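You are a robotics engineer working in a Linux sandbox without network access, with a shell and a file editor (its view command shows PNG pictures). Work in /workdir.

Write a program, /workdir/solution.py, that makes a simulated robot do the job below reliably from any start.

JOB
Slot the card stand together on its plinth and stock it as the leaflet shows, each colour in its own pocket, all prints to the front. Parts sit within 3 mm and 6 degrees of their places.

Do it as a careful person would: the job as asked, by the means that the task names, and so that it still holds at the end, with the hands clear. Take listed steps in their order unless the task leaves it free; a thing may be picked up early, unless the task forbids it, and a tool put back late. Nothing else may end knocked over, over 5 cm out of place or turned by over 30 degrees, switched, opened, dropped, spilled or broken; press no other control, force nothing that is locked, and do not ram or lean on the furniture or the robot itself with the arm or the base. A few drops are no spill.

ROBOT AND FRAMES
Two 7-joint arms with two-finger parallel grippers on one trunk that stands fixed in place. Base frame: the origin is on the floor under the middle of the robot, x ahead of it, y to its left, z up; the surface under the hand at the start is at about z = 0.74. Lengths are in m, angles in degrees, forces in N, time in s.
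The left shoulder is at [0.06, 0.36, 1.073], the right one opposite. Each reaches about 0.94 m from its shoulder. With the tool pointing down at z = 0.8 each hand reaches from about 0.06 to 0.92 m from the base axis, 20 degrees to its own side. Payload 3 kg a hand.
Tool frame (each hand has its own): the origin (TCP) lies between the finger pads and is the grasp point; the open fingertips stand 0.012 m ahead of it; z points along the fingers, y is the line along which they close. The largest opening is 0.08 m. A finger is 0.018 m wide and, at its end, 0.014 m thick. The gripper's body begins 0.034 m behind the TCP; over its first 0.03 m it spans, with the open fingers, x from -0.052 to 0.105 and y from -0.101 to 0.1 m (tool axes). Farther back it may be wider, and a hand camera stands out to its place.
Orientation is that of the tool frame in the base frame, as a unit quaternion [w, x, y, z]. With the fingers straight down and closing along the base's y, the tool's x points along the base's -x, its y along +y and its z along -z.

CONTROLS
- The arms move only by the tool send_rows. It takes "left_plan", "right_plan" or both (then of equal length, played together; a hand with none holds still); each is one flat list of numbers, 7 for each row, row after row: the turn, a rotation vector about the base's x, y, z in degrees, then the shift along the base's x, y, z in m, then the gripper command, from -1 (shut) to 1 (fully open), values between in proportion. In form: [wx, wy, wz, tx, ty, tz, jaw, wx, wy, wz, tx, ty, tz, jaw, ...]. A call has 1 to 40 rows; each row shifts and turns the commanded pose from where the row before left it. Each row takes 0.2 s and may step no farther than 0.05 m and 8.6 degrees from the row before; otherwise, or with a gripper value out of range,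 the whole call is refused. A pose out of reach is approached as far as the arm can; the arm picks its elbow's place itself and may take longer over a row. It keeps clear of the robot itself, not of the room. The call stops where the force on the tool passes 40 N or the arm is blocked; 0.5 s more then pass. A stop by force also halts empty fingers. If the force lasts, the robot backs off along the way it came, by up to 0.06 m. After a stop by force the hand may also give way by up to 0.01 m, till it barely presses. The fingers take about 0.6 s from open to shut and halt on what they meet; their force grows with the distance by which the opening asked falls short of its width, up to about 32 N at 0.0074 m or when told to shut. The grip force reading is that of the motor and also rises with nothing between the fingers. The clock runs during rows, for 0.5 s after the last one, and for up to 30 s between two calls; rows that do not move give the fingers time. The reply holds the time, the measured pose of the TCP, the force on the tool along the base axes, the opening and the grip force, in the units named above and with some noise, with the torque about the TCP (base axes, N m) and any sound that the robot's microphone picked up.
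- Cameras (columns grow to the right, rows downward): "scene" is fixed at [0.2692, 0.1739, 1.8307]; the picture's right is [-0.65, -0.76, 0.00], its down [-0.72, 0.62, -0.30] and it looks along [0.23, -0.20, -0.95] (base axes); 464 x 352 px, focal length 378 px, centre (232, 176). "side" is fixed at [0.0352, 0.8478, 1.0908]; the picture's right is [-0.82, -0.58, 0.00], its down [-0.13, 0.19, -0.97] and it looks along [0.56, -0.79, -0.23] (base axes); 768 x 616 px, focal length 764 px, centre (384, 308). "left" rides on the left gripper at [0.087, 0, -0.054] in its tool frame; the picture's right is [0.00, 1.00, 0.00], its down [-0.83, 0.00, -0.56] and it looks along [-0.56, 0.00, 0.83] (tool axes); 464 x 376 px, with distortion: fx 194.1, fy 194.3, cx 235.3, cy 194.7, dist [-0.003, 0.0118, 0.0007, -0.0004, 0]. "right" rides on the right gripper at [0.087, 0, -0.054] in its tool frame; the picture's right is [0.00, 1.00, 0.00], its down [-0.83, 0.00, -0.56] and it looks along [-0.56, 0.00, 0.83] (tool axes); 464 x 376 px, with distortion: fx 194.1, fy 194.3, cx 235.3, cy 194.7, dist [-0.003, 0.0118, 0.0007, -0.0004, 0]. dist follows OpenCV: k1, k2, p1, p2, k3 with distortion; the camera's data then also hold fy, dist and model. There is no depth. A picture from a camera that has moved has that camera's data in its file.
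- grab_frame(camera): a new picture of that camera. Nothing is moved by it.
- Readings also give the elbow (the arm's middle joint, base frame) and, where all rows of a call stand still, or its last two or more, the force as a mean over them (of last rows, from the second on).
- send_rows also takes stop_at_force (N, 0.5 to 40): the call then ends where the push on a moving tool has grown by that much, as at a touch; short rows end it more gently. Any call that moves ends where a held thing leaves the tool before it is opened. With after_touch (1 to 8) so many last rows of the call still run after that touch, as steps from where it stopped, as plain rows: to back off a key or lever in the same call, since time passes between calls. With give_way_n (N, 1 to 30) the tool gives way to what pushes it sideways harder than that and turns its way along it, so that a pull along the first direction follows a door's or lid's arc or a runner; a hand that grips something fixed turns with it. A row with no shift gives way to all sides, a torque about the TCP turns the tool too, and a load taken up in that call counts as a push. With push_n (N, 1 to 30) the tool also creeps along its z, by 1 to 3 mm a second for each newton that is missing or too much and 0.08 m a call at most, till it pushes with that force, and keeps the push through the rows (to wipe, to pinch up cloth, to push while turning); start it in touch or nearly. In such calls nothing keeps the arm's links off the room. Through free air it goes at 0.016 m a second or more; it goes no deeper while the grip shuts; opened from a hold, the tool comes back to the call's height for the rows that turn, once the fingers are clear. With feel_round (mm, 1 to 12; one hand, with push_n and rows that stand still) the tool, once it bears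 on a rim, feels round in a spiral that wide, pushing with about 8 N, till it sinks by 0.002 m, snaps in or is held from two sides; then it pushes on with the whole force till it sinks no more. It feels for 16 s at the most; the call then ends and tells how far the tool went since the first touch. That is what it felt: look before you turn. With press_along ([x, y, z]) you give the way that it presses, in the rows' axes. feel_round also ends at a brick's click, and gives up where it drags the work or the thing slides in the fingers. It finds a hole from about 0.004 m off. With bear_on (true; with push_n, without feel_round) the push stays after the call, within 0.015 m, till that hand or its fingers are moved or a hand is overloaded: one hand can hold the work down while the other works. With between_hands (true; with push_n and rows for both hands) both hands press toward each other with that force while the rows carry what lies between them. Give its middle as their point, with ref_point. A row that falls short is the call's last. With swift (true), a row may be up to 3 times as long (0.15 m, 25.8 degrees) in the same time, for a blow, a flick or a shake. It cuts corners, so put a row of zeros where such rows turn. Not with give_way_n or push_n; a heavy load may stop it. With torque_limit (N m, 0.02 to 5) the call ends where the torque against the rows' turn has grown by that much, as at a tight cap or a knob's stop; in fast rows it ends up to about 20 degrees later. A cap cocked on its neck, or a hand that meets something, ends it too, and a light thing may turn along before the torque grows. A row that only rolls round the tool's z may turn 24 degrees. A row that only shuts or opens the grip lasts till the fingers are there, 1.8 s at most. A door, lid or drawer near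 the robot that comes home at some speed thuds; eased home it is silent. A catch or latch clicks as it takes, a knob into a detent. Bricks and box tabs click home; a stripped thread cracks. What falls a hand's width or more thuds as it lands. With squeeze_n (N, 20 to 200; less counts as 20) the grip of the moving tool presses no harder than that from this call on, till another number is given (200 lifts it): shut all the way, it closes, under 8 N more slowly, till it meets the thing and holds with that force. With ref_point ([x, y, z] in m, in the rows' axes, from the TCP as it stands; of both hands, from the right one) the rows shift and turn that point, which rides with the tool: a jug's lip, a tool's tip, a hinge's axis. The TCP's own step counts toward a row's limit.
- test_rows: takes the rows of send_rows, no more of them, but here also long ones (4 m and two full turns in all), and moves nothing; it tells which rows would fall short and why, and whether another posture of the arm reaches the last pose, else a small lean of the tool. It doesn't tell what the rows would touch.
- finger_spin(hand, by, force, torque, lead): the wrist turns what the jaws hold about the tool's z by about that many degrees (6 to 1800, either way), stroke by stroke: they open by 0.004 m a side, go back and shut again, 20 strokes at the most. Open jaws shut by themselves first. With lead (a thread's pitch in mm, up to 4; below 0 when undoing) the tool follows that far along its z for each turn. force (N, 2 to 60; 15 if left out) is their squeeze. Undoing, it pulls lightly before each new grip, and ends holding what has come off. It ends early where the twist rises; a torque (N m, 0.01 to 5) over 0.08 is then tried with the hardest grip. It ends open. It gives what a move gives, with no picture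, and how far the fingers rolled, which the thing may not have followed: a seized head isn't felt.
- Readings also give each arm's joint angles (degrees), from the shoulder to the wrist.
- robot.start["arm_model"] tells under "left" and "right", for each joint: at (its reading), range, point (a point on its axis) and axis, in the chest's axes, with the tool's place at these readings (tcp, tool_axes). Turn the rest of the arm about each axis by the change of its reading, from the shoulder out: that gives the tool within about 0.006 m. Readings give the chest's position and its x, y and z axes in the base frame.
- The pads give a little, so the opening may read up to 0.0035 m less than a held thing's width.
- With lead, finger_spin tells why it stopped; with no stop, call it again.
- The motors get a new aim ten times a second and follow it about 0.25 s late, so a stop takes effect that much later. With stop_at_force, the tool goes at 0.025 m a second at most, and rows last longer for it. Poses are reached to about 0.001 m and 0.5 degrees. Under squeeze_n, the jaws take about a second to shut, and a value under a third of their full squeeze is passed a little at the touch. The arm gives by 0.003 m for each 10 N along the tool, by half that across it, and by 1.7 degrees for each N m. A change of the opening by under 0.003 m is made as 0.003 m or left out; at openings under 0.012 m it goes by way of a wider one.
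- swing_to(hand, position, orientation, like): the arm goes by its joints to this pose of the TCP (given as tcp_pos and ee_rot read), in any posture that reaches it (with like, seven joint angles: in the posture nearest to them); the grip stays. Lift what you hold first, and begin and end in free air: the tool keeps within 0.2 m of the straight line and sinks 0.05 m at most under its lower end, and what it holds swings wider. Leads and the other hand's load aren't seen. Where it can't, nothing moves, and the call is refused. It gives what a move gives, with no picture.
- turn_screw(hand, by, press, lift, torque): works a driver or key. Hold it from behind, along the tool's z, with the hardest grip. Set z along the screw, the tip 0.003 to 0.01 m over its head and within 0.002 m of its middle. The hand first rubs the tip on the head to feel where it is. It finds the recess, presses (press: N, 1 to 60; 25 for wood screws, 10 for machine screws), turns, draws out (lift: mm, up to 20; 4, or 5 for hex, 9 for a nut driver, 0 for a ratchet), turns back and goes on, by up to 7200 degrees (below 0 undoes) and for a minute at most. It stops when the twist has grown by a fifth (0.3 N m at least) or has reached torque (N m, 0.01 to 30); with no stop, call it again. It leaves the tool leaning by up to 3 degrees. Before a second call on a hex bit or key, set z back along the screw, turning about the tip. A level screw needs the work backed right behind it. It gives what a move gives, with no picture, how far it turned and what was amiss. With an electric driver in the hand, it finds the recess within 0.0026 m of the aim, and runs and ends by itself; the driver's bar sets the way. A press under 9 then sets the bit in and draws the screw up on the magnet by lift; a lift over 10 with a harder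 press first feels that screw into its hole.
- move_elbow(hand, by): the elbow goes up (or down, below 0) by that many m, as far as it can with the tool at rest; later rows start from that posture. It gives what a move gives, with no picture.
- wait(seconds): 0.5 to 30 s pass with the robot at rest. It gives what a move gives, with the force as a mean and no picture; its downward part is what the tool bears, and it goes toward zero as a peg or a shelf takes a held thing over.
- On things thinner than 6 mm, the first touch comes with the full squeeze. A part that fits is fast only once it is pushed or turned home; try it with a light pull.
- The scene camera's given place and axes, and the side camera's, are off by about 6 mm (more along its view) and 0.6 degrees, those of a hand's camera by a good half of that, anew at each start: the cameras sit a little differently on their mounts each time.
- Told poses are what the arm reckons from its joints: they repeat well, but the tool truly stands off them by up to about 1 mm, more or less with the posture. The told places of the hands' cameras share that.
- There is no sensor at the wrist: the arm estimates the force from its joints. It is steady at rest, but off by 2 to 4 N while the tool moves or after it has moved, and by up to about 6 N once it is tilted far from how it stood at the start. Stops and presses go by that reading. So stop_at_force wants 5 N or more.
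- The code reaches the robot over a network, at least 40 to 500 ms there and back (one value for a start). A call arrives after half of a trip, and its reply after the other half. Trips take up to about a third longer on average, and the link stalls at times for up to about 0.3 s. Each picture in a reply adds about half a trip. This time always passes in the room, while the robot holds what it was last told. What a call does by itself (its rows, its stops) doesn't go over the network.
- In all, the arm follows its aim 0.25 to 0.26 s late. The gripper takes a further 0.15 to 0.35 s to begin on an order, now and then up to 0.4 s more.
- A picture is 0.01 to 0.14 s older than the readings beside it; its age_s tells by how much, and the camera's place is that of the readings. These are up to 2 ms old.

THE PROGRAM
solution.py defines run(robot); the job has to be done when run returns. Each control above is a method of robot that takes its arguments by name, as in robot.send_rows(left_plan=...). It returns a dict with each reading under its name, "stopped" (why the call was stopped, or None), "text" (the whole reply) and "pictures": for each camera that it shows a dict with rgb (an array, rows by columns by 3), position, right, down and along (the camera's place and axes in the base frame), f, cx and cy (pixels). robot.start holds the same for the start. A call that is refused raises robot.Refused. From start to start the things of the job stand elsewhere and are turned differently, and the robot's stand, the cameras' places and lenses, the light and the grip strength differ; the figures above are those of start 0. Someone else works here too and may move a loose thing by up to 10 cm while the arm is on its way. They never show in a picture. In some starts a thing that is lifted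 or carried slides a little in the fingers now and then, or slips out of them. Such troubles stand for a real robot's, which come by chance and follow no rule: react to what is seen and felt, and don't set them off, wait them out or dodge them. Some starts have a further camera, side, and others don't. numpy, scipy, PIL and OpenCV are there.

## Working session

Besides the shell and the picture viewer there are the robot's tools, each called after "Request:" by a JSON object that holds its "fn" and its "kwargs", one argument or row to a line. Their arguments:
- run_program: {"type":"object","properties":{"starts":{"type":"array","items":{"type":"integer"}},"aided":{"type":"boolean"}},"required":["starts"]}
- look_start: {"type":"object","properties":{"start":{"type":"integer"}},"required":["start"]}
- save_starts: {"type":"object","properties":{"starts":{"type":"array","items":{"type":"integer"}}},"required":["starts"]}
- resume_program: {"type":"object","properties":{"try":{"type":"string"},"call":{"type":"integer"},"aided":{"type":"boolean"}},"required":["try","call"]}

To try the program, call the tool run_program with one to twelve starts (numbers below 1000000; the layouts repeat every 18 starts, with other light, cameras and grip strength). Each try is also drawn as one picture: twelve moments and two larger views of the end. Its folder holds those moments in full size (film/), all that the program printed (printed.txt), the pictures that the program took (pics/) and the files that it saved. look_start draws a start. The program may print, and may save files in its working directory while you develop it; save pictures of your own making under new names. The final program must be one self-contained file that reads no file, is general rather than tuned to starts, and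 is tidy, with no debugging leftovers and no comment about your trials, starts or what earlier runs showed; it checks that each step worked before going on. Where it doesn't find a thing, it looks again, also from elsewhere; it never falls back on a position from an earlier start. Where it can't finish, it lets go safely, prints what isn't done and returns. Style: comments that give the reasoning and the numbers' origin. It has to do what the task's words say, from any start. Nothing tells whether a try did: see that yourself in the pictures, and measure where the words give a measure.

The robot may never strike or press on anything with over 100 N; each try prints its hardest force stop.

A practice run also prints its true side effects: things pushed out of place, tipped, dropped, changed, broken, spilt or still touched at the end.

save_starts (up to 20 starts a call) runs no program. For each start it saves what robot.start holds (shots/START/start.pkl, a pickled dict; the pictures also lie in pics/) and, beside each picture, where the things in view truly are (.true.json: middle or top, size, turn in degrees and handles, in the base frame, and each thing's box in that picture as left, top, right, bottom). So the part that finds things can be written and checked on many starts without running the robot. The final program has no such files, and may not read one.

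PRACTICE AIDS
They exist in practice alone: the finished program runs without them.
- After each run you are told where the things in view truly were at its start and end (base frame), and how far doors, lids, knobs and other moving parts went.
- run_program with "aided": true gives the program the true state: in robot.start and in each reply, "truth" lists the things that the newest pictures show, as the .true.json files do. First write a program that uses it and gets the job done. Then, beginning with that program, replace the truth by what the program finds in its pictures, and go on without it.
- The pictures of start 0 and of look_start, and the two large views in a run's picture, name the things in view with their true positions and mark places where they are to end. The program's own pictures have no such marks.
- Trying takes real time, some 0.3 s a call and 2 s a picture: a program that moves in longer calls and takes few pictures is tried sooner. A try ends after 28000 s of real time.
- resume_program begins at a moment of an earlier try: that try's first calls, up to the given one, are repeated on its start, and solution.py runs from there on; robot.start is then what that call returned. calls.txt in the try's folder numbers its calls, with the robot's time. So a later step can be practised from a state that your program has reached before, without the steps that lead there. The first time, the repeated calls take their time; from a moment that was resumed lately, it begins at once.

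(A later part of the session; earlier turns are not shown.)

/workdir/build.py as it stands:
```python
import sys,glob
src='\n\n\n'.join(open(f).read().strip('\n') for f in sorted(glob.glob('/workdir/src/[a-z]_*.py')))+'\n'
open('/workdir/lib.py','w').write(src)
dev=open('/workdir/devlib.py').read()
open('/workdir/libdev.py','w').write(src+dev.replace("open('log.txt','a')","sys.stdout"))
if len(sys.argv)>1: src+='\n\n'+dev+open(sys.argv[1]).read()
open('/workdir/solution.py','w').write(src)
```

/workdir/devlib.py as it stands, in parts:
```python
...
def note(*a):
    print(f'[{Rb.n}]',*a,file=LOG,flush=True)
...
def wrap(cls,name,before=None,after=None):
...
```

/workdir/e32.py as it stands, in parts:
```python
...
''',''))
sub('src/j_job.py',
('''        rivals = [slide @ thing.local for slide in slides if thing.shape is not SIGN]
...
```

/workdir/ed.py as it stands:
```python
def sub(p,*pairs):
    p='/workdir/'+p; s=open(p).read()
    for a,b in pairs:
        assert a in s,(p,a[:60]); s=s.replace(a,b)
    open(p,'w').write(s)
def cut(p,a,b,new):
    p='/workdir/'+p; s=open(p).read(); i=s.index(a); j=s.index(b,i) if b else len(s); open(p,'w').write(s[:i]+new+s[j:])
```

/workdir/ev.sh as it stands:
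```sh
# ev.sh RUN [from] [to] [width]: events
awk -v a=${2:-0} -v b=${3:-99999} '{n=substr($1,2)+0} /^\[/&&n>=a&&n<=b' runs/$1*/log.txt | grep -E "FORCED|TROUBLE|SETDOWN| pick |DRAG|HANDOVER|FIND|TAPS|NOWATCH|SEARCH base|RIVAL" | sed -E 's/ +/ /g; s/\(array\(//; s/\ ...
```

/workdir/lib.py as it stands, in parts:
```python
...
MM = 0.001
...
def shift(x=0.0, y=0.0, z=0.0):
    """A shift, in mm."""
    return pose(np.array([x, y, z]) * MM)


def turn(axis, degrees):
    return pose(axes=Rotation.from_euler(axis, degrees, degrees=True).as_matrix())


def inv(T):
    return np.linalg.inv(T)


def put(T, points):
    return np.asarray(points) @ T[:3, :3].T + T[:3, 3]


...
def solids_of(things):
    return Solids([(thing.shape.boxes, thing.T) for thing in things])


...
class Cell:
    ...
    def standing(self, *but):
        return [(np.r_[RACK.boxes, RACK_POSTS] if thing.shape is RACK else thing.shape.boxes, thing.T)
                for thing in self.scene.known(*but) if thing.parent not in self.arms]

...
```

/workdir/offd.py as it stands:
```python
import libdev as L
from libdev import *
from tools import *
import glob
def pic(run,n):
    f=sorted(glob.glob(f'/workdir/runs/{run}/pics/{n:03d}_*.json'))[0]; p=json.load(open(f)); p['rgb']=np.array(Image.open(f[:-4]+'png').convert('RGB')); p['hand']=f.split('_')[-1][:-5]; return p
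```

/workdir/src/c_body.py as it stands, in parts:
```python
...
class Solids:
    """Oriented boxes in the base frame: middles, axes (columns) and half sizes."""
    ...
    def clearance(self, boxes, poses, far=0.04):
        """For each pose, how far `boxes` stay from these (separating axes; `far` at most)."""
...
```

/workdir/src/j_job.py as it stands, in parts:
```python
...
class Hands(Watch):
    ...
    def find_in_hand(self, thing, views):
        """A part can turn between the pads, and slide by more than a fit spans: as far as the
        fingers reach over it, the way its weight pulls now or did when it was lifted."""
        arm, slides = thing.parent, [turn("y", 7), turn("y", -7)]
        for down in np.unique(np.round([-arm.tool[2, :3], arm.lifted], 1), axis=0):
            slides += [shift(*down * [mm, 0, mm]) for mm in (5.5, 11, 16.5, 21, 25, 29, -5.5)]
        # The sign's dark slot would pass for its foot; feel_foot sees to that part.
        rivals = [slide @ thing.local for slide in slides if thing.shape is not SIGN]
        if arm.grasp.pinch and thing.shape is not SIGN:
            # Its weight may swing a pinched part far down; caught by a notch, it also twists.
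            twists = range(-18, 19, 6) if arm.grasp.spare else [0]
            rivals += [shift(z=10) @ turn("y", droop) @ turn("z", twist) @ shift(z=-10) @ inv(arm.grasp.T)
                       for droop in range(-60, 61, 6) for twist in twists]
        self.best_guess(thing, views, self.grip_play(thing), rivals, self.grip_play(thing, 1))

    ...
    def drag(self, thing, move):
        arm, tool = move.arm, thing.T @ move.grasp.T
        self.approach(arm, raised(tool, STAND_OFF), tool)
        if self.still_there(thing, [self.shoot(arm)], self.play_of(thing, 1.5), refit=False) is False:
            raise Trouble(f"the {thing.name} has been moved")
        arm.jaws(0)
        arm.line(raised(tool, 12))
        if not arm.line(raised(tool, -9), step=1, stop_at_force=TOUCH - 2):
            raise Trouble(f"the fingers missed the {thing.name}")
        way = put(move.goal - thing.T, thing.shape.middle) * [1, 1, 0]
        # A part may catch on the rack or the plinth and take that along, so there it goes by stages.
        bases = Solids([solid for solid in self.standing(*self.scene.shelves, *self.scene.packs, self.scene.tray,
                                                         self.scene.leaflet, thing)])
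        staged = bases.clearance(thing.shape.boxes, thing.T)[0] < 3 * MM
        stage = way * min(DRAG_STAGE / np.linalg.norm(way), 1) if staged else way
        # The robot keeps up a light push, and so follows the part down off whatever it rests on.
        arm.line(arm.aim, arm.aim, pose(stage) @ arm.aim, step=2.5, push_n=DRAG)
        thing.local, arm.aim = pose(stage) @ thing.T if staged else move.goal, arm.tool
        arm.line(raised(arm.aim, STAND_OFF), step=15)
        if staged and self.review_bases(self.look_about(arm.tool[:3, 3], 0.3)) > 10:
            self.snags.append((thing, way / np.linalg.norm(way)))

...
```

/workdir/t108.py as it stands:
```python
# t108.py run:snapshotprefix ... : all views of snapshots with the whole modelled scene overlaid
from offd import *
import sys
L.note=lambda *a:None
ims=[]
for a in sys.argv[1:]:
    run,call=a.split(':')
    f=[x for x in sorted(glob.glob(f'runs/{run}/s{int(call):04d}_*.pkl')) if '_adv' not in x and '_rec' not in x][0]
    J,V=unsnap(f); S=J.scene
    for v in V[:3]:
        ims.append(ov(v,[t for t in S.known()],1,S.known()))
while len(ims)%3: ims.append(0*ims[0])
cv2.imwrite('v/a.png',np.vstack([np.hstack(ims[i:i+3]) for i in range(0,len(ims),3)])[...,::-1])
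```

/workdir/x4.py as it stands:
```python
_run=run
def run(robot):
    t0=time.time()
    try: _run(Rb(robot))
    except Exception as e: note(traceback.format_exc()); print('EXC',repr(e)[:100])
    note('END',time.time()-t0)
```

```bash
cd /workdir && cat > e33.py <<'E'
from ed import sub
sub('src/j_job.py',
('''            rivals += [shift(z=10) @ turn("y", droop) @ turn("z", twist) @ shift(z=-10) @ inv(arm.grasp.T)
                       for droop in range(-60, 61, 6) for twist in twists]
''','''            way = -np.sign(put(inv(arm.grasp.T), thing.shape.middle)[0])
            rivals += [shift(z=10) @ turn("y", way * droop) @ turn("z", twist) @ shift(z=-10) @ inv(arm.grasp.T)
                       for droop in range(0, 61, 6) for twist in twists]
'''),
('''        bases = Solids([solid for solid in self.standing(*self.scene.shelves, *self.scene.packs, self.scene.tray,
                                                         self.scene.leaflet, thing)])
        staged = bases.clearance(thing.shape.boxes, thing.T)[0] < 3 * MM
''','''        bases = solids_of([self.scene.rack, self.scene.plinth])
        staged = bases.clearance(thing.shape.boxes, thing.T)[0] < 16 * MM  # the rack's posts are 14 mm high
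'''))
E
python e33.py && sed -n '/^class Solids/,/^class Kin/p' src/c_body.py | head -70; python build.py x4.py && python t112.py
```

```text
class Solids:
    """Oriented boxes in the base frame: middles, axes (columns) and half sizes."""

    def __init__(self, bodies):
        self.middle = np.concatenate([put(T, B.mean(2)) for B, T in bodies])
        self.axes = np.concatenate([np.tile(T[:3, :3], (len(B), 1, 1)) for B, T in bodies])
        self.half = np.concatenate([(B[:, :, 1] - B[:, :, 0]) / 2 for B, _ in bodies])

    @property
    def corners(self):
        signs = np.array(list(np.ndindex(2, 2, 2))) * 2 - 1
        return self.middle[:, None] + np.einsum("mij,mkj->mki", self.axes, signs * self.half[:, None])

    def to_points(self, points):
        """Distance from points (..., 3) to each box."""
        local = np.einsum("...mi,mij->...mj", points[..., None, :] - self.middle, self.axes)
        return np.linalg.norm(np.maximum(abs(local) - self.half, 0), axis=-1)

    def clearance(self, boxes, poses, far=0.04):
        """For each pose, how far `boxes` stay from these (separating axes; `far` at most)."""
        poses = np.asarray(poses).reshape(-1, 4, 4)
        middles = np.einsum("nij,bj->nbi", poses[:, :3, :3], boxes.mean(2)) + poses[:, None, :3, 3]
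        half = (boxes[:, :, 1] - boxes[:, :, 0]) / 2
        n, b, m = np.nonzero(self.to_points(middles) - np.linalg.norm(half, axis=1)[:, None] < far)
        own, other = poses[n, :3, :3].transpose(0, 2, 1), self.axes[m].transpose(0, 2, 1)
        crossed = np.cross(own[:, :, None], other[:, None]).reshape(-1, 9, 3)
        length = np.linalg.norm(crossed, axis=2, keepdims=True)
        lines = np.concatenate([own, other, np.where(length > 1e-4, crossed / (length + 1e-12), own[:, :1])], 1)
        gap = (abs(lines @ (middles[n, b] - self.middle[m])[..., None])
               - abs(lines @ poses[n, :3, :3]) @ half[b, :, None]
               - abs(lines @ self.axes[m]) @ self.half[m, :, None])
        out = np.full(len(poses), far)
        np.minimum.at(out, n, gap.max((1, 2)))
        return out

    def hide(self, points, eye):
        """Which of the points a box hides from the eye."""
        start = np.einsum("nmi,mij->nmj", points[:, None] - self.middle, self.axes)
        ray = np.einsum("mi,mij->mj", eye - self.middle, self.axes) - start
        ray[abs(ray) < 1e-9] = 1e-9
        a, b = (-self.half - start) / ray, (self.half - start) / ray
        enter, leave = np.minimum(a, b).max(2), np.maximum(a, b).min(2)
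        return ((enter < leave) & (leave > 0) & (enter < 1)).any(1)


class Kinematics:
054_start97 17.494241952896118 [ -8.4   -1.69   0.11  -3.61  25.66 -12.97] 0.6906077348066298
 take now 3.0869084069355623 [ 0.24 -0.97  0.09]
 meeting (np.float64(1.3288696541521647), array([-0.66, -0.52, -0.54]), array([ 0.  , -0.85,  0.53])) 3.999697208404541
 aside (np.float64(0.6439029093659829), array([0.67, 0.44, 0.8 ]), array([ 0.12, -0.9 , -0.42]))
054_start100 18.366939783096313 [ 11.11  -0.31  -6.24   2.74 -29.27  14.54] 0.9197530864197531
 take now 3.9959811191601005 [0.29 0.92 0.25]
 meeting (np.float64(1.1212504357858417), array([-0.12, -0.71, -0.69]), array([0.  , 0.85, 0.53])) 4.889660120010376
 aside (np.float64(0.670443788262369), array([0.77, 0.41, 0.79]), array([ 0.12,  0.96, -0.24]))
```

```bash
cd /workdir && echo '{"seed":1,"until":"board","power":1.5,"drops":[[["cheek 1","cheek 2"],2,"drop"]]}' > drop.json && cat >> devlib.py <<'E'
wrap(Watch,'review_bases',after=lambda s,r,V:r and note('  BASE MOVED',round(r,1)))
E
sed -i 's/|SEARCH base|/|SEARCH base|BASE MOVED|/' ev.sh; python build.py x4.py && timeout 500 python smoke.py "[0]" 2>&1 | tail -3; python build.py x11.py
```

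```text
0 ok 399 calls [] [] 71
```

Request:
{"fn": "run_program", "kwargs": {
  "starts": [102,103,104,105,106,107,108,109,110,111]
}}

```text
start 102: the program ran to its end; ended at 411 s after 201 calls; force stops 0; side effects: none; picture: runs/055_start102/film.png
truly, at the start (base frame, m): card stand plinth middle [0.57, -0.022, 0.748], turned -84.0 degrees; price sign middle [0.435, 0.31, 0.77], turned -100.0 degrees; low cross board middle [0.479, 0.302, 0.777], turned -100.0 degrees; cross board middle [0.523, 0.294, 0.792], turned -100.0 degrees; cross board middle [0.568, 0.286, 0.792], turned -100.0 degrees; tall cross board middle [0.612, 0.278, 0.797], turned -100.0 degrees; stepped cheek middle [0.656, 0.27, 0.802], turned -100.0 degrees; stepped cheek middle [0.7, 0.263, 0.802], turned -100.0 degrees; pocket shelf middle [0.395, -0.31, 0.778], turned -90.0 degrees; pocket shelf middle [0.454, -0.31, 0.778], turned -90.0 degrees; pocket shelf middle [0.513, -0.31, 0.778], turned -90.0 degrees; note card pack middle [0.669, -0.458, 0.79], turned -157.0 degrees; note card pack middle [0.739, -0.328, 0.79], turned -100.0 degrees; note card pack middle [0.558, -0.473, 0.79], turned -146.0 degrees; note card pack middle [0.648, -0.355, 0.798], turned -131.0 degrees; note card pack middle [0.615, -0.132, 0.764], turned 7.0 degrees
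truly, at the end (base frame, m): card stand plinth middle [0.57, -0.022, 0.748], turned -84.0 degrees; price sign middle [0.435, 0.31, 0.77], turned -100.0 degrees; low cross board middle [0.479, 0.302, 0.777], turned -100.0 degrees; cross board middle [0.523, 0.294, 0.792], turned -100.0 degrees; cross board middle [0.568, 0.286, 0.792], turned -100.0 degrees; tall cross board middle [0.61, 0.279, 0.798], turned -100.0 degrees; stepped cheek middle [0.589, -0.09, 0.799], turned 6.0 degrees; stepped cheek middle [0.573, 0.049, 0.799], turned 6.0 degrees; pocket shelf middle [0.395, -0.31, 0.778], turned -90.0 degrees; pocket shelf middle [0.454, -0.31, 0.778], turned -90.0 degrees; pocket shelf middle [0.513, -0.31, 0.778], turned -90.0 degrees; note card pack middle [0.669, -0.458, 0.79], turned -157.0 degrees; note card pack middle [0.739, -0.328, 0.79], turned -100.0 degrees; note card pack middle [0.558, -0.473, 0.79], turned -146.0 degrees; note card pack middle [0.648, -0.355, 0.798], turned -131.0 degrees; note card pack middle [0.426, 0.134, 0.79], turned 30.0 degrees
Stopped, since the test is over. Not done: price sign, board 1, board 2, board 3, board 4, shelf 1, shelf 2, shelf 3, pink pack, red pack, yellow pack, green pack, blue pack, purple pack.

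start 103: the program ran to its end; ended at 1157 s after 529 calls; force stops 1, the hardest at 40 N; side effects: none; picture: runs/055_start103/film.png
truly, at the start (base frame, m): card stand plinth middle [0.516, 0.065, 0.748], turned -90.0 degrees; price sign middle [0.387, 0.319, 0.77], turned -77.0 degrees; low cross board middle [0.431, 0.329, 0.777], turned -77.0 degrees; cross board middle [0.475, 0.339, 0.792], turned -77.0 degrees; cross board middle [0.519, 0.349, 0.792], turned -77.0 degrees; tall cross board middle [0.563, 0.359, 0.797], turned -77.0 degrees; stepped cheek middle [0.607, 0.369, 0.802], turned -77.0 degrees; stepped cheek middle [0.65, 0.378, 0.802], turned -77.0 degrees; pocket shelf middle [0.304, -0.164, 0.774], turned -97.0 degrees; pocket shelf middle [0.404, -0.21, 0.778], turned -90.0 degrees; pocket shelf middle [0.463, -0.21, 0.778], turned -90.0 degrees; note card pack middle [0.598, -0.399, 0.752], turned -133.0 degrees; note card pack middle [0.701, -0.143, 0.768], turned -89.0 degrees; note card pack middle [0.522, -0.266, 0.798], turned -90.0 degrees; note card pack middle [0.733, -0.25, 0.79], turned 60.0 degrees; note card pack middle [0.578, -0.154, 0.798], turned -90.0 degrees
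truly, at the end (base frame, m): card stand plinth middle [0.523, 0.046, 0.748], turned -91.0 degrees; price sign middle [0.388, 0.32, 0.77], turned -77.0 degrees; low cross board middle [0.432, 0.33, 0.777], turned -77.0 degrees; cross board middle [0.476, 0.34, 0.792], turned -77.0 degrees; cross board middle [0.521, 0.345, 0.792], turned -77.0 degrees; tall cross board middle [0.672, 0.074, 0.742], turned -95.0 degrees; stepped cheek middle [0.533, -0.027, 0.799], turned -1.0 degrees; stepped cheek middle [0.535, 0.116, 0.799], turned -1.0 degrees; pocket shelf middle [0.304, -0.164, 0.774], turned -97.0 degrees; pocket shelf middle [0.404, -0.21, 0.778], turned -90.0 degrees; pocket shelf middle [0.463, -0.21, 0.778], turned -90.0 degrees; note card pack middle [0.598, -0.399, 0.752], turned -133.0 degrees; note card pack middle [0.701, -0.143, 0.768], turned -89.0 degrees; note card pack middle [0.522, -0.266, 0.798], turned -90.0 degrees; note card pack middle [0.733, -0.25, 0.79], turned 60.0 degrees; note card pack middle [0.578, -0.154, 0.798], turned -90.0 degrees
Stopped, since the test is over. Not done: price sign, board 1, board 2, board 3, board 4, shelf 1, shelf 2, shelf 3, pink pack, red pack, yellow pack, green pack, blue pack, purple pack.

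start 104: the program ran to its end; ended at 634 s after 288 calls; force stops 0; side effects: none; picture: runs/055_start104/film.png
truly, at the start (base frame, m): card stand plinth middle [0.602, 0.127, 0.748], turned -89.0 degrees; price sign middle [0.461, 0.448, 0.77], turned -105.0 degrees; low cross board middle [0.504, 0.437, 0.777], turned -105.0 degrees; cross board middle [0.548, 0.425, 0.792], turned -105.0 degrees; cross board middle [0.591, 0.413, 0.792], turned -105.0 degrees; tall cross board middle [0.635, 0.401, 0.797], turned -105.0 degrees; stepped cheek middle [0.678, 0.389, 0.802], turned -105.0 degrees; stepped cheek middle [0.721, 0.377, 0.802], turned -105.0 degrees; pocket shelf middle [0.445, -0.21, 0.778], turned -90.0 degrees; pocket shelf middle [0.496, -0.255, 0.778], turned 88.0 degrees; pocket shelf middle [0.563, -0.21, 0.778], turned -90.0 degrees; note card pack middle [0.678, -0.266, 0.798], turned -90.0 degrees; note card pack middle [0.753, -0.095, 0.798], turned -170.0 degrees; note card pack middle [0.622, -0.266, 0.798], turned -90.0 degrees; note card pack middle [0.75, -0.223, 0.798], turned 110.0 degrees; note card pack middle [0.678, -0.154, 0.798], turned -90.0 degrees
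truly, at the end (base frame, m): card stand plinth middle [0.601, 0.127, 0.748], turned -89.0 degrees; price sign middle [0.461, 0.448, 0.77], turned -105.0 degrees; low cross board middle [0.505, 0.438, 0.777], turned -105.0 degrees; cross board middle [0.548, 0.425, 0.792], turned -105.0 degrees; cross board middle [0.591, 0.413, 0.792], turned -105.0 degrees; tall cross board middle [0.635, 0.401, 0.797], turned -105.0 degrees; stepped cheek middle [0.614, 0.057, 0.799], turned 1.0 degrees; stepped cheek middle [0.814, 0.425, 0.747], turned -101.0 degrees; pocket shelf middle [0.445, -0.21, 0.778], turned -90.0 degrees; pocket shelf middle [0.496, -0.255, 0.778], turned 88.0 degrees; pocket shelf middle [0.563, -0.21, 0.778], turned -90.0 degrees; note card pack middle [0.678, -0.266, 0.798], turned -90.0 degrees; note card pack middle [0.753, -0.095, 0.798], turned -170.0 degrees; note card pack middle [0.622, -0.266, 0.798], turned -90.0 degrees; note card pack middle [0.75, -0.223, 0.798], turned 110.0 degrees; note card pack middle [0.678, -0.154, 0.798], turned -90.0 degrees
Stopped, since there is no way to grasp the cheek 2. Not done: price sign, board 1, board 2, board 3, board 4, cheek 2, shelf 1, shelf 2, shelf 3, pink pack, red pack, yellow pack, green pack, blue pack, purple pack.

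start 105: the program ran to its end; ended at 648 s after 329 calls; force stops 0; side effects: none; picture: runs/055_start105/film.png
truly, at the start (base frame, m): card stand plinth middle [0.5, -0.017, 0.748], turned -106.0 degrees; price sign middle [0.38, 0.258, 0.77], turned -92.0 degrees; low cross board middle [0.425, 0.256, 0.777], turned -92.0 degrees; cross board middle [0.47, 0.254, 0.792], turned -92.0 degrees; cross board middle [0.515, 0.252, 0.792], turned -92.0 degrees; tall cross board middle [0.56, 0.25, 0.797], turned -92.0 degrees; stepped cheek middle [0.605, 0.248, 0.802], turned -92.0 degrees; stepped cheek middle [0.65, 0.246, 0.802], turned -92.0 degrees; pocket shelf middle [0.345, -0.31, 0.778], turned -90.0 degrees; pocket shelf middle [0.404, -0.31, 0.778], turned -90.0 degrees; pocket shelf middle [0.463, -0.31, 0.778], turned -90.0 degrees; note card pack middle [0.578, -0.366, 0.798], turned -90.0 degrees; note card pack middle [0.65, -0.219, 0.798], turned -47.0 degrees; note card pack middle [0.522, -0.366, 0.798], turned -90.0 degrees; note card pack middle [0.725, -0.383, 0.752], turned -127.0 degrees; note card pack middle [0.578, -0.254, 0.798], turned -90.0 degrees
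truly, at the end (base frame, m): card stand plinth middle [0.5, -0.017, 0.748], turned -106.0 degrees; price sign middle [0.379, 0.258, 0.77], turned -92.0 degrees; low cross board middle [0.424, 0.256, 0.777], turned -92.0 degrees; cross board middle [0.469, 0.254, 0.792], turned -92.0 degrees; cross board middle [0.514, 0.251, 0.792], turned -92.0 degrees; tall cross board middle [0.381, -0.149, 0.79], turned 179.0 degrees; stepped cheek middle [0.491, -0.087, 0.799], turned -16.0 degrees; stepped cheek middle [0.53, 0.047, 0.799], turned -16.0 degrees; pocket shelf middle [0.345, -0.31, 0.778], turned -90.0 degrees; pocket shelf middle [0.404, -0.31, 0.778], turned -90.0 degrees; pocket shelf middle [0.463, -0.31, 0.778], turned -90.0 degrees; note card pack middle [0.578, -0.366, 0.798], turned -90.0 degrees; note card pack middle [0.65, -0.219, 0.798], turned -47.0 degrees; note card pack middle [0.522, -0.366, 0.798], turned -90.0 degrees; note card pack middle [0.725, -0.383, 0.752], turned -127.0 degrees; note card pack middle [0.578, -0.254, 0.798], turned -90.0 degrees
Stopped, since the test is over. Not done: price sign, board 1, board 2, board 3, board 4, shelf 1, shelf 2, shelf 3, pink pack, red pack, yellow pack, green pack, blue pack, purple pack.

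start 106: the program ran to its end; ended at 406 s after 196 calls; force stops 0; side effects: none; picture: runs/055_start106/film.png
truly, at the start (base frame, m): card stand plinth middle [0.468, -0.022, 0.748], turned -87.0 degrees; price sign middle [0.31, 0.227, 0.77], turned -75.0 degrees; low cross board middle [0.353, 0.239, 0.777], turned -75.0 degrees; cross board middle [0.397, 0.25, 0.792], turned -75.0 degrees; cross board middle [0.44, 0.262, 0.792], turned -75.0 degrees; tall cross board middle [0.484, 0.273, 0.797], turned -75.0 degrees; stepped cheek middle [0.527, 0.285, 0.802], turned -75.0 degrees; stepped cheek middle [0.571, 0.296, 0.802], turned -75.0 degrees; pocket shelf middle [0.276, -0.261, 0.778], turned -106.0 degrees; pocket shelf middle [0.349, -0.305, 0.778], turned -92.0 degrees; pocket shelf middle [0.418, -0.359, 0.778], turned -88.0 degrees; note card pack middle [0.543, -0.391, 0.798], turned -30.0 degrees; note card pack middle [0.593, -0.31, 0.798], turned 3.0 degrees; note card pack middle [0.467, -0.457, 0.795], turned -102.0 degrees; note card pack middle [0.698, -0.323, 0.79], turned 22.0 degrees; note card pack middle [0.54, -0.221, 0.798], turned 142.0 degrees
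truly, at the end (base frame, m): card stand plinth middle [0.469, -0.022, 0.748], turned -87.0 degrees; price sign middle [0.309, 0.228, 0.77], turned -75.0 degrees; low cross board middle [0.353, 0.239, 0.777], turned -75.0 degrees; cross board middle [0.396, 0.251, 0.792], turned -75.0 degrees; cross board middle [0.44, 0.262, 0.792], turned -75.0 degrees; tall cross board middle [0.481, 0.274, 0.798], turned -75.0 degrees; stepped cheek middle [0.483, -0.092, 0.799], turned 3.0 degrees; stepped cheek middle [0.477, 0.048, 0.799], turned 3.0 degrees; pocket shelf middle [0.276, -0.261, 0.778], turned -106.0 degrees; pocket shelf middle [0.349, -0.305, 0.778], turned -92.0 degrees; pocket shelf middle [0.418, -0.359, 0.778], turned -88.0 degrees; note card pack middle [0.543, -0.391, 0.798], turned -30.0 degrees; note card pack middle [0.593, -0.31, 0.798], turned 3.0 degrees; note card pack middle [0.467, -0.457, 0.795], turned -102.0 degrees; note card pack middle [0.698, -0.323, 0.79], turned 22.0 degrees; note card pack middle [0.54, -0.221, 0.798], turned 142.0 degrees
Stopped, since the test is over. Not done: price sign, board 1, board 2, board 3, board 4, shelf 1, shelf 2, shelf 3, pink pack, red pack, yellow pack, green pack, blue pack, purple pack.

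start 107: the program ran to its end; ended at 414 s after 211 calls; force stops 0; side effects: none; picture: runs/055_start107/film.png
truly, at the start (base frame, m): card stand plinth middle [0.469, -0.024, 0.748], turned -96.0 degrees; price sign middle [0.308, 0.271, 0.77], turned -89.0 degrees; low cross board middle [0.353, 0.272, 0.777], turned -89.0 degrees; cross board middle [0.398, 0.273, 0.792], turned -89.0 degrees; cross board middle [0.443, 0.274, 0.792], turned -89.0 degrees; tall cross board middle [0.488, 0.275, 0.797], turned -89.0 degrees; stepped cheek middle [0.533, 0.276, 0.802], turned -89.0 degrees; stepped cheek middle [0.578, 0.276, 0.802], turned -89.0 degrees; pocket shelf middle [0.295, -0.31, 0.778], turned -90.0 degrees; pocket shelf middle [0.354, -0.31, 0.778], turned -90.0 degrees; pocket shelf middle [0.413, -0.31, 0.778], turned -90.0 degrees; note card pack middle [0.616, -0.508, 0.752], turned 178.0 degrees; note card pack middle [0.712, -0.327, 0.79], turned 69.0 degrees; note card pack middle [0.472, -0.366, 0.798], turned -90.0 degrees; note card pack middle [0.634, -0.376, 0.795], turned 16.0 degrees; note card pack middle [0.528, -0.254, 0.798], turned -90.0 degrees
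truly, at the end (base frame, m): card stand plinth middle [0.468, -0.025, 0.748], turned -96.0 degrees; price sign middle [0.308, 0.271, 0.77], turned -89.0 degrees; low cross board middle [0.353, 0.273, 0.777], turned -89.0 degrees; cross board middle [0.398, 0.273, 0.792], turned -89.0 degrees; cross board middle [0.443, 0.274, 0.792], turned -89.0 degrees; tall cross board middle [0.486, 0.275, 0.798], turned -89.0 degrees; stepped cheek middle [0.471, -0.098, 0.8], turned -6.0 degrees; stepped cheek middle [0.486, 0.044, 0.799], turned -6.0 degrees; pocket shelf middle [0.295, -0.31, 0.778], turned -90.0 degrees; pocket shelf middle [0.354, -0.31, 0.778], turned -90.0 degrees; pocket shelf middle [0.413, -0.31, 0.778], turned -90.0 degrees; note card pack middle [0.616, -0.508, 0.752], turned 178.0 degrees; note card pack middle [0.712, -0.327, 0.79], turned 69.0 degrees; note card pack middle [0.472, -0.366, 0.798], turned -90.0 degrees; note card pack middle [0.634, -0.376, 0.795], turned 16.0 degrees; note card pack middle [0.528, -0.254, 0.798], turned -90.0 degrees
Stopped, since the test is over. Not done: price sign, board 1, board 2, board 3, board 4, shelf 1, shelf 2, shelf 3, pink pack, red pack, yellow pack, green pack, blue pack, purple pack.

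start 108: the program ran to its end; ended at 543 s after 260 calls; force stops 0; side effects: none; picture: runs/055_start108/film.png
truly, at the start (base frame, m): card stand plinth middle [0.516, -0.044, 0.748], turned -94.0 degrees; price sign middle [0.38, 0.315, 0.77], turned -72.0 degrees; low cross board middle [0.423, 0.329, 0.777], turned -72.0 degrees; cross board middle [0.466, 0.342, 0.792], turned -72.0 degrees; cross board middle [0.509, 0.356, 0.792], turned -72.0 degrees; tall cross board middle [0.552, 0.37, 0.797], turned -72.0 degrees; stepped cheek middle [0.595, 0.384, 0.802], turned -72.0 degrees; stepped cheek middle [0.637, 0.398, 0.802], turned -72.0 degrees; pocket shelf middle [0.3, -0.325, 0.773], turned -87.0 degrees; pocket shelf middle [0.404, -0.31, 0.778], turned -90.0 degrees; pocket shelf middle [0.463, -0.31, 0.778], turned -90.0 degrees; note card pack middle [0.578, -0.366, 0.798], turned -90.0 degrees; note card pack middle [0.632, -0.24, 0.798], turned 72.0 degrees; note card pack middle [0.522, -0.366, 0.798], turned -90.0 degrees; note card pack middle [0.7, -0.311, 0.79], turned -121.0 degrees; note card pack middle [0.578, -0.254, 0.798], turned -90.0 degrees
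truly, at the end (base frame, m): card stand plinth middle [0.516, -0.044, 0.748], turned -94.0 degrees; price sign middle [0.381, 0.314, 0.77], turned -72.0 degrees; low cross board middle [0.423, 0.331, 0.777], turned -72.0 degrees; cross board middle [0.467, 0.342, 0.792], turned -72.0 degrees; cross board middle [0.51, 0.356, 0.792], turned -72.0 degrees; tall cross board middle [0.552, 0.37, 0.797], turned -72.0 degrees; stepped cheek middle [0.523, -0.114, 0.799], turned -4.0 degrees; stepped cheek middle [0.532, 0.025, 0.799], turned -4.0 degrees; pocket shelf middle [0.3, -0.325, 0.773], turned -87.0 degrees; pocket shelf middle [0.404, -0.31, 0.778], turned -90.0 degrees; pocket shelf middle [0.463, -0.31, 0.778], turned -90.0 degrees; note card pack middle [0.578, -0.366, 0.798], turned -90.0 degrees; note card pack middle [0.632, -0.24, 0.798], turned 72.0 degrees; note card pack middle [0.522, -0.366, 0.798], turned -90.0 degrees; note card pack middle [0.7, -0.311, 0.79], turned -121.0 degrees; note card pack middle [0.578, -0.254, 0.798], turned -90.0 degrees
Stopped, since the test is over. Not done: price sign, board 1, board 2, board 3, board 4, shelf 1, shelf 2, shelf 3, pink pack, red pack, yellow pack, green pack, blue pack, purple pack.

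start 109: the program ran to its end; ended at 661 s after 320 calls; force stops 0; side effects: none; picture: runs/055_start109/film.png
truly, at the start (base frame, m): card stand plinth middle [0.528, -0.066, 0.748], turned -90.0 degrees; price sign middle [0.383, 0.251, 0.77], turned -96.0 degrees; low cross board middle [0.428, 0.246, 0.777], turned -96.0 degrees; cross board middle [0.473, 0.241, 0.792], turned -96.0 degrees; cross board middle [0.518, 0.236, 0.792], turned -96.0 degrees; tall cross board middle [0.562, 0.231, 0.797], turned -96.0 degrees; stepped cheek middle [0.607, 0.226, 0.802], turned -96.0 degrees; stepped cheek middle [0.652, 0.221, 0.802], turned -96.0 degrees; pocket shelf middle [0.345, -0.36, 0.778], turned -90.0 degrees; pocket shelf middle [0.404, -0.36, 0.778], turned -90.0 degrees; pocket shelf middle [0.463, -0.36, 0.778], turned -90.0 degrees; note card pack middle [0.624, -0.543, 0.752], turned -2.0 degrees; note card pack middle [0.701, -0.405, 0.79], turned 46.0 degrees; note card pack middle [0.525, -0.472, 0.798], turned 75.0 degrees; note card pack middle [0.791, -0.304, 0.79], turned 0.0 degrees; note card pack middle [0.578, -0.304, 0.798], turned -90.0 degrees
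truly, at the end (base frame, m): card stand plinth middle [0.528, -0.066, 0.748], turned -90.0 degrees; price sign middle [0.386, 0.249, 0.77], turned -96.0 degrees; low cross board middle [0.43, 0.243, 0.777], turned -96.0 degrees; cross board middle [0.476, 0.238, 0.792], turned -96.0 degrees; cross board middle [0.52, 0.234, 0.792], turned -96.0 degrees; tall cross board middle [0.565, 0.226, 0.797], turned -96.0 degrees; stepped cheek middle [0.538, -0.136, 0.799], turned 0.0 degrees; stepped cheek middle [0.539, 0.004, 0.799], turned 0.0 degrees; pocket shelf middle [0.345, -0.36, 0.778], turned -90.0 degrees; pocket shelf middle [0.404, -0.36, 0.778], turned -90.0 degrees; pocket shelf middle [0.463, -0.36, 0.778], turned -90.0 degrees; note card pack middle [0.624, -0.543, 0.752], turned -2.0 degrees; note card pack middle [0.701, -0.405, 0.79], turned 46.0 degrees; note card pack middle [0.525, -0.472, 0.798], turned 75.0 degrees; note card pack middle [0.791, -0.304, 0.79], turned 0.0 degrees; note card pack middle [0.578, -0.304, 0.798], turned -90.0 degrees
Stopped, since the test is over. Not done: price sign, board 1, board 2, board 3, board 4, shelf 1, shelf 2, shelf 3, pink pack, red pack, yellow pack, green pack, blue pack, purple pack.

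start 110: the program ran to its end; ended at 385 s after 217 calls; force stops 0; side effects: none; picture: runs/055_start110/film.png
truly, at the start (base frame, m): card stand plinth middle [0.618, -0.04, 0.748], turned -95.0 degrees; price sign middle [0.48, 0.283, 0.77], turned -70.0 degrees; low cross board middle [0.522, 0.298, 0.777], turned -70.0 degrees; cross board middle [0.564, 0.314, 0.792], turned -70.0 degrees; cross board middle [0.607, 0.329, 0.792], turned -70.0 degrees; tall cross board middle [0.649, 0.344, 0.797], turned -70.0 degrees; stepped cheek middle [0.691, 0.359, 0.802], turned -70.0 degrees; stepped cheek middle [0.734, 0.374, 0.802], turned -70.0 degrees; pocket shelf middle [0.455, -0.375, 0.778], turned -86.0 degrees; pocket shelf middle [0.504, -0.31, 0.778], turned -90.0 degrees; pocket shelf middle [0.572, -0.337, 0.778], turned -94.0 degrees; note card pack middle [0.796, -0.441, 0.79], turned -54.0 degrees; note card pack middle [0.804, -0.347, 0.79], turned 29.0 degrees; note card pack middle [0.622, -0.366, 0.798], turned -90.0 degrees; note card pack middle [0.813, -0.219, 0.768], turned 50.0 degrees; note card pack middle [0.678, -0.254, 0.798], turned -90.0 degrees
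truly, at the end (base frame, m): card stand plinth middle [0.617, -0.04, 0.748], turned -95.0 degrees; price sign middle [0.48, 0.283, 0.77], turned -70.0 degrees; low cross board middle [0.522, 0.297, 0.777], turned -70.0 degrees; cross board middle [0.564, 0.314, 0.792], turned -70.0 degrees; cross board middle [0.607, 0.329, 0.792], turned -70.0 degrees; tall cross board middle [0.649, 0.344, 0.797], turned -70.0 degrees; stepped cheek middle [0.621, -0.11, 0.799], turned -5.0 degrees; stepped cheek middle [0.635, 0.029, 0.799], turned -5.0 degrees; pocket shelf middle [0.455, -0.375, 0.778], turned -86.0 degrees; pocket shelf middle [0.504, -0.31, 0.778], turned -90.0 degrees; pocket shelf middle [0.572, -0.337, 0.778], turned -94.0 degrees; note card pack middle [0.796, -0.441, 0.79], turned -54.0 degrees; note card pack middle [0.804, -0.347, 0.79], turned 29.0 degrees; note card pack middle [0.622, -0.366, 0.798], turned -90.0 degrees; note card pack middle [0.813, -0.219, 0.768], turned 50.0 degrees; note card pack middle [0.678, -0.254, 0.798], turned -90.0 degrees
Stopped, since the test is over. Not done: price sign, board 1, board 2, board 3, board 4, shelf 1, shelf 2, shelf 3, pink pack, red pack, yellow pack, green pack, blue pack, purple pack.

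start 111: the program ran to its end; ended at 571 s after 283 calls; force stops 0; side effects: none; picture: runs/055_start111/film.png
truly, at the start (base frame, m): card stand plinth middle [0.464, -0.015, 0.748], turned -95.0 degrees; price sign middle [0.314, 0.242, 0.77], turned -82.0 degrees; low cross board middle [0.359, 0.248, 0.777], turned -82.0 degrees; cross board middle [0.403, 0.255, 0.792], turned -82.0 degrees; cross board middle [0.448, 0.262, 0.792], turned -82.0 degrees; tall cross board middle [0.492, 0.268, 0.797], turned -82.0 degrees; stepped cheek middle [0.537, 0.275, 0.802], turned -82.0 degrees; stepped cheek middle [0.581, 0.282, 0.802], turned -82.0 degrees; pocket shelf middle [0.295, -0.31, 0.778], turned -90.0 degrees; pocket shelf middle [0.354, -0.31, 0.778], turned -90.0 degrees; pocket shelf middle [0.413, -0.31, 0.778], turned -90.0 degrees; note card pack middle [0.537, -0.418, 0.798], turned 167.0 degrees; note card pack middle [0.533, -0.144, 0.766], turned 51.0 degrees; note card pack middle [0.472, -0.366, 0.798], turned -90.0 degrees; note card pack middle [0.654, -0.356, 0.79], turned -17.0 degrees; note card pack middle [0.528, -0.254, 0.798], turned -90.0 degrees
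truly, at the end (base frame, m): card stand plinth middle [0.463, -0.015, 0.748], turned -95.0 degrees; price sign middle [0.314, 0.242, 0.77], turned -81.0 degrees; low cross board middle [0.359, 0.249, 0.777], turned -81.0 degrees; cross board middle [0.403, 0.255, 0.792], turned -81.0 degrees; cross board middle [0.448, 0.262, 0.792], turned -81.0 degrees; tall cross board middle [0.492, 0.268, 0.797], turned -81.0 degrees; stepped cheek middle [0.467, -0.086, 0.799], turned -5.0 degrees; stepped cheek middle [0.48, 0.056, 0.8], turned -5.0 degrees; pocket shelf middle [0.295, -0.31, 0.778], turned -90.0 degrees; pocket shelf middle [0.354, -0.31, 0.778], turned -90.0 degrees; pocket shelf middle [0.413, -0.31, 0.778], turned -90.0 degrees; note card pack middle [0.537, -0.418, 0.798], turned 167.0 degrees; note card pack middle [0.68, -0.511, 0.79], turned -29.0 degrees; note card pack middle [0.472, -0.366, 0.798], turned -90.0 degrees; note card pack middle [0.654, -0.356, 0.79], turned -17.0 degrees; note card pack middle [0.528, -0.254, 0.798], turned -90.0 degrees
Stopped, since the test is over. Not done: price sign, board 1, board 2, board 3, board 4, shelf 1, shelf 2, shelf 3, pink pack, red pack, yellow pack, green pack, blue pack, purple pack.
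```

```bash
cd /workdir; for r in 103 104 105; do echo == $r; bash ev.sh 055_start$r 55 9999 112 | grep -v "FIND outline.*True"; done
```

```text
== 103
[58] FIND pink pack True [598, -402, 752] [-0. , -1. , 0.01]
[58] FIND red pack True [732, -251, 791 ] [-0., -0., 1.]
[58] FIND yellow pack True [702, -145, 768] [-0.01, -0.95, 0.32]
[58] FIND green pack True [578, -155, 798] [-0., 0., 1.]
[58] FIND blue pack True [522, -267, 798] [0. , 0.01, 1. ]
[58] FIND purple pack True [521, -155, 799] [0. , 0.01, 1. ]
[58] FIND shelf 1 True [462, -211, 779] [0., -0., 1.]
[58] FIND shelf 2 True [403, -211, 777 ] [0.02, -0.01, 1. ]
[58] FIND shelf 3 True [303, -165, 774] [-0.02, 0.18, 0.98]
[70] pick cheek 1 left cost 0.8 w 5 open 15 at [0. 36. 85.3] lean [0. 0. -1.]
[80] FORCED drop cheek 1 0.92 [0.57 0.02 0.93]
[82] !! insert : the held thing left the tool
[93] FIND cheek 1 True [532, -17.95, 759] [-1. , 0. , 0.01]
[101] pick cheek 1 left cost 6.3 w 47 open 65 at [-14.39 44.45 80. ] lean [-0.15 -0.48 -0.87]
[109] SETDOWN cheek 1 [0.81 0.48 0.74] [-1. 0. 0.]
[112] NOWATCHER
[122] pick cheek 1 left cost 6.3 w 47 open 65 at [-14.35 44.45 80. ] lean [0.35 -0.62 -0.71]
[155] pick cheek 2 left cost 0.6 w 5 open 23 at [0. 36. 85.3] lean [-0. -0. -1.]
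[164] FORCED drop cheek 2 1.0 [0.56 0.14 0.96]
[166] !! insert : the held thing left the tool
[176] FIND cheek 2 True [499, 199, 755] [1. , -0.01, -0.08]
[182] pick cheek 2 left cost 6.6 w 47 open 65 at [14.39 44.45 80. ] lean [-0.1 0.49 -0.87]
[191] !! pick : the fingers missed the cheek 2
[201] pick cheek 2 right cost 7.3 w 47 open 65 at [14.39 44.45 80. ] lean [-0.1 0.49 -0.87]
[209] !! pick : the right arm has bumped into something
[233] FIND cheek 2 True [499, 202, 754] [1. , -0.01, -0.09]
[239] DRAG cheek 2 right [93.97 -34.2 0. ]
[268] pick cheek 2 left cost 9.5 w 47 open 65 at [14.39 44.45 80. ] lean [-0.06 0.5 -0.87]
[279] !! pick : the fingers missed the cheek 2
[289] DRAG cheek 2 right [-10.42 -59.09 0. ]
[315] pick cheek 2 right cost 8.7 w 47 open 65 at [14.39 44.45 80. ] lean [-0.03 0.5 -0.87]
[322] !! pick : the fingers missed the cheek 2
[341] FIND cheek 2 True [534, 183, 752] [0.98, 0. , -0.18]
[345] DRAG cheek 2 right [40. 0. 0.]
[376] pick board 4 left cost 0.8 w 5 open 23 at [0. 0. 88.1] lean [-0. -0. -1.]
[383] SETDOWN board 4 [0.67 0.08 0.74] [0. 0. 1.]
[406] FIND board 4 True [671 , 73.18, 742] [-0. , 1. , 0.03]
[418] pick cheek 2 left cost 6.6 w 67 open 80 at [14.39 2. 33.65] lean [-0.5 -0.12 -0.86]
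[426] SETDOWN cheek 2 [0.79 0.58 0.74] [1. 0. 0.]
[444] pick cheek 2 left cost 6.4 w 47 open 65 at [14.5 44.45 80. ] lean [0. 0.62 -0.79]
[452] SETDOWN cheek 2 [0.55 0.47 0.75] [0.16 0. 0.99]
[470] pick cheek 2 left cost 0.8 w 5 open 23 at [0. 36. 85.3] lean [-0.04 0.17 -0.98]
[491] !! measure : the stand is not as it was
[491] SEARCH base plinth
== 104
[58] pick cheek 1 left cost 0.8 w 5 open 15 at [0. 36. 85.3] lean [-0. 0. -1.]
[66] FORCED drop cheek 1 0.19 [0.66 0.3 0.93]
[68] !! insert : the held thing left the tool
[79] FIND cheek 1 True [688, 307, 761] [0.97, -0.23, 0.07]
[81] pick cheek 2 left cost 0.7 w 5 open 23 at [0. 36. 85.3] lean [0. 0. -1.]
[88] SETDOWN cheek 2 [0.48 0.56 0.75] [-0.16 -0. 0.99]
[89] FORCED drop cheek 2 0.13 [0.68 0.37 0.93]
[91] !! set_down : the held thing left the tool
[101] FIND cheek 2 True [738, 410, 768] [0.97, -0.24, 0.02]
[105] pick cheek 1 left cost 5.9 w 47 open 57 at [14.39 44.45 80. ] lean [-0.44 0.18 -0.88]
[113] SETDOWN cheek 1 [0.42 0.35 0.75] [0.15 -0. 0.99]
[134] pick cheek 1 left cost 0.8 w 5 open 23 at [0. 36. 85.3] lean [-0.04 -0.16 -0.99]
[168] DRAG cheek 2 left [60. 0. 0.]
[189] DRAG cheek 2 left [40. 0. 0.]
[208] DRAG cheek 2 left [20. 0. 0.]
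[226] !! next_move : there is no way to grasp the cheek 2
[237] FIND cheek 2 True [799, 412, 748 ] [0.99, -0. , -0.11]
[245] DRAG cheek 2 left [15.32 12.86 0. ]
[260] !! next_move : there is no way to grasp the cheek 2
[264] !! next_move : there is no way to grasp the cheek 2
[264] !! next_move : there is no way to grasp the cheek 2
[268] !! next_move : there is no way to grasp the cheek 2
[268] !! next_move : there is no way to grasp the cheek 2
[272] !! next_move : there is no way to grasp the cheek 2
[272] !! next_move : there is no way to grasp the cheek 2
[276] !! next_move : there is no way to grasp the cheek 2
[276] !! next_move : there is no way to grasp the cheek 2
[280] !! next_move : there is no way to grasp the cheek 2
[280] !! next_move : there is no way to grasp the cheek 2
[284] !! next_move : there is no way to grasp the cheek 2
== 105
[60] pick cheek 1 left cost 0.9 w 5 open 15 at [0. 36. 85.3] lean [0. 0. -1.]
[70] FORCED drop cheek 1 0.24 [0.58 0.14 0.93]
[72] !! insert : the held thing left the tool
[83] FIND cheek 1 True [644, 162, 760] [0.97, -0.24, -0.07]
[92] pick board 4 left cost 0.7 w 5 open 23 at [0. 0. 88.1] lean [0.02 0. -1. ]
[99] SETDOWN board 4 [0.38 -0.15 0.74] [0. 0. 1.]
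[111] DRAG cheek 1 left [-6.95 -39.39 0. ]
[132] pick cheek 1 left cost 6.4 w 67 open 80 at [14.39 2. 33.65] lean [0.15 0.67 -0.73]
[140] SETDOWN cheek 1 [0.56 0.43 0.74] [1. 0. 0.]
[165] pick cheek 1 left cost 6.4 w 47 open 65 at [14.5 44.45 80. ] lean [-0.32 -0.53 -0.79]
[173] SETDOWN cheek 1 [0.58 0.36 0.75] [0.16 0. 0.99]
[193] pick cheek 1 left cost 0.7 w 5 open 23 at [0. 36. 85.3] lean [0.01 0.16 -0.99]
[225] pick cheek 2 left cost 0.6 w 5 open 23 at [0. 36. 85.3] lean [0. -0. -1.]
[233] FORCED drop cheek 2 0.16 [0.63 0.18 0.96]
[235] !! insert : the held thing left the tool
[245] FIND cheek 2 True [668, 220, 762] [0.95, -0.06, -0.3 ]
[249] pick cheek 2 left cost 5.5 w 37 open 55 at [11.5 -30. 18.65] lean [-0.29 0.02 -0.96]
[257] SETDOWN cheek 2 [0.74 0.43 0.74] [1. 0. 0.]
[259] NOWATCHER
[269] pick cheek 2 left cost 6.4 w 47 open 65 at [14.5 44.45 80. ] lean [0.3 -0.54 -0.79]
[277] SETDOWN cheek 2 [0.58 0.36 0.75] [0.16 0. 0.99]
[298] pick cheek 2 left cost 0.7 w 5 open 23 at [0. 36. 85.3] lean [0.01 0.17 -0.98]
```

```bash
cd /workdir && cat t105.py | head -30; python t108.py 055_start104:168 055_start104:280 055_start103:182 055_start103:268 ; ls runs/055_start104/*.pkl | xargs -n1 basename | tr '\n' ' '
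```

```text
from offd import *
import sys,time
L.note=lambda *a:None
for a in sys.argv[1:]:
    run,pat=a.split(':')[:2]; k=int((a.split(':')+['-1'])[2])
    f=sorted(glob.glob(f'runs/{run}*/s*_i_{pat}*.pkl'))[k]; job,V=unsnap(f)
    t=next(t for t in job.scene.things if tag(t).startswith(pat)); job.setbacks=[]
    if t.shape in BOARDS: t.local=None; job.scene.find_outline(t,V,t.last[:2,3:]+[-.15,.15],(.02,.06)) or job.scene.find_loose(t,V)
    job.share(t,V,spread(3,3)); job.settle(t,V); t0=time.time()
    try:
        m,mv=job.next_move(t,t.seat); r=(m.name,mv.arm.name,round(mv.cost,1),mv.grasp.width,(mv.grasp.T[:3,3]*1e3).round(),(m.T@mv.grasp.T)[:3,2],'goal',mv.goal[:3,3],mv.goal[2,:3])
    except Trouble as e: r=e
    print(f[5:22],t.name,(put(t.T,t.shape.middle)*1e3).round(),t.T[2,:3],r,round(time.time()-t0))
s0056_adv_cheek1.pkl s0056_survey.pkl s0058_i_cheek1.pkl s0068_rec.pkl s0070_adv_cheek1.pkl s0079_about.pkl s0081_i_cheek2.pkl s0091_rec.pkl s0093_adv_cheek1.pkl s0101_about.pkl s0105_i_cheek1.pkl s0125_adv_cheek1.pkl s0134_i_cheek1.pkl s0150_m_cheek1.pkl s0154_m_cheek1.pkl s0158_m_cheek1.pkl s0162_adv_cheek2.pkl s0162_m_cheek1.pkl s0168_i_cheek2.pkl s0184_about.pkl s0184_adv_cheek2.pkl s0189_i_cheek2.pkl s0204_about.pkl s0204_adv_cheek2.pkl s0208_i_cheek2.pkl s0226_about.pkl s0226_adv_cheek2.pkl s0237_about.pkl s0241_i_cheek2.pkl s0245_i_cheek2.pkl s0260_about.pkl s0260_adv_cheek2.pkl s0264_adv_cheek2.pkl s0264_i_cheek2.pkl s0264_rec.pkl s0268_adv_cheek2.pkl s0268_i_cheek2.pkl s0268_rec.pkl s0272_adv_cheek2.pkl s0272_i_cheek2.pkl s0272_rec.pkl s0276_adv_cheek2.pkl s0276_i_cheek2.pkl s0276_rec.pkl s0280_adv_cheek2.pkl s0280_i_cheek2.pkl s0280_rec.pkl s0284_i_cheek2.pkl s0284_rec.pkl 
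```

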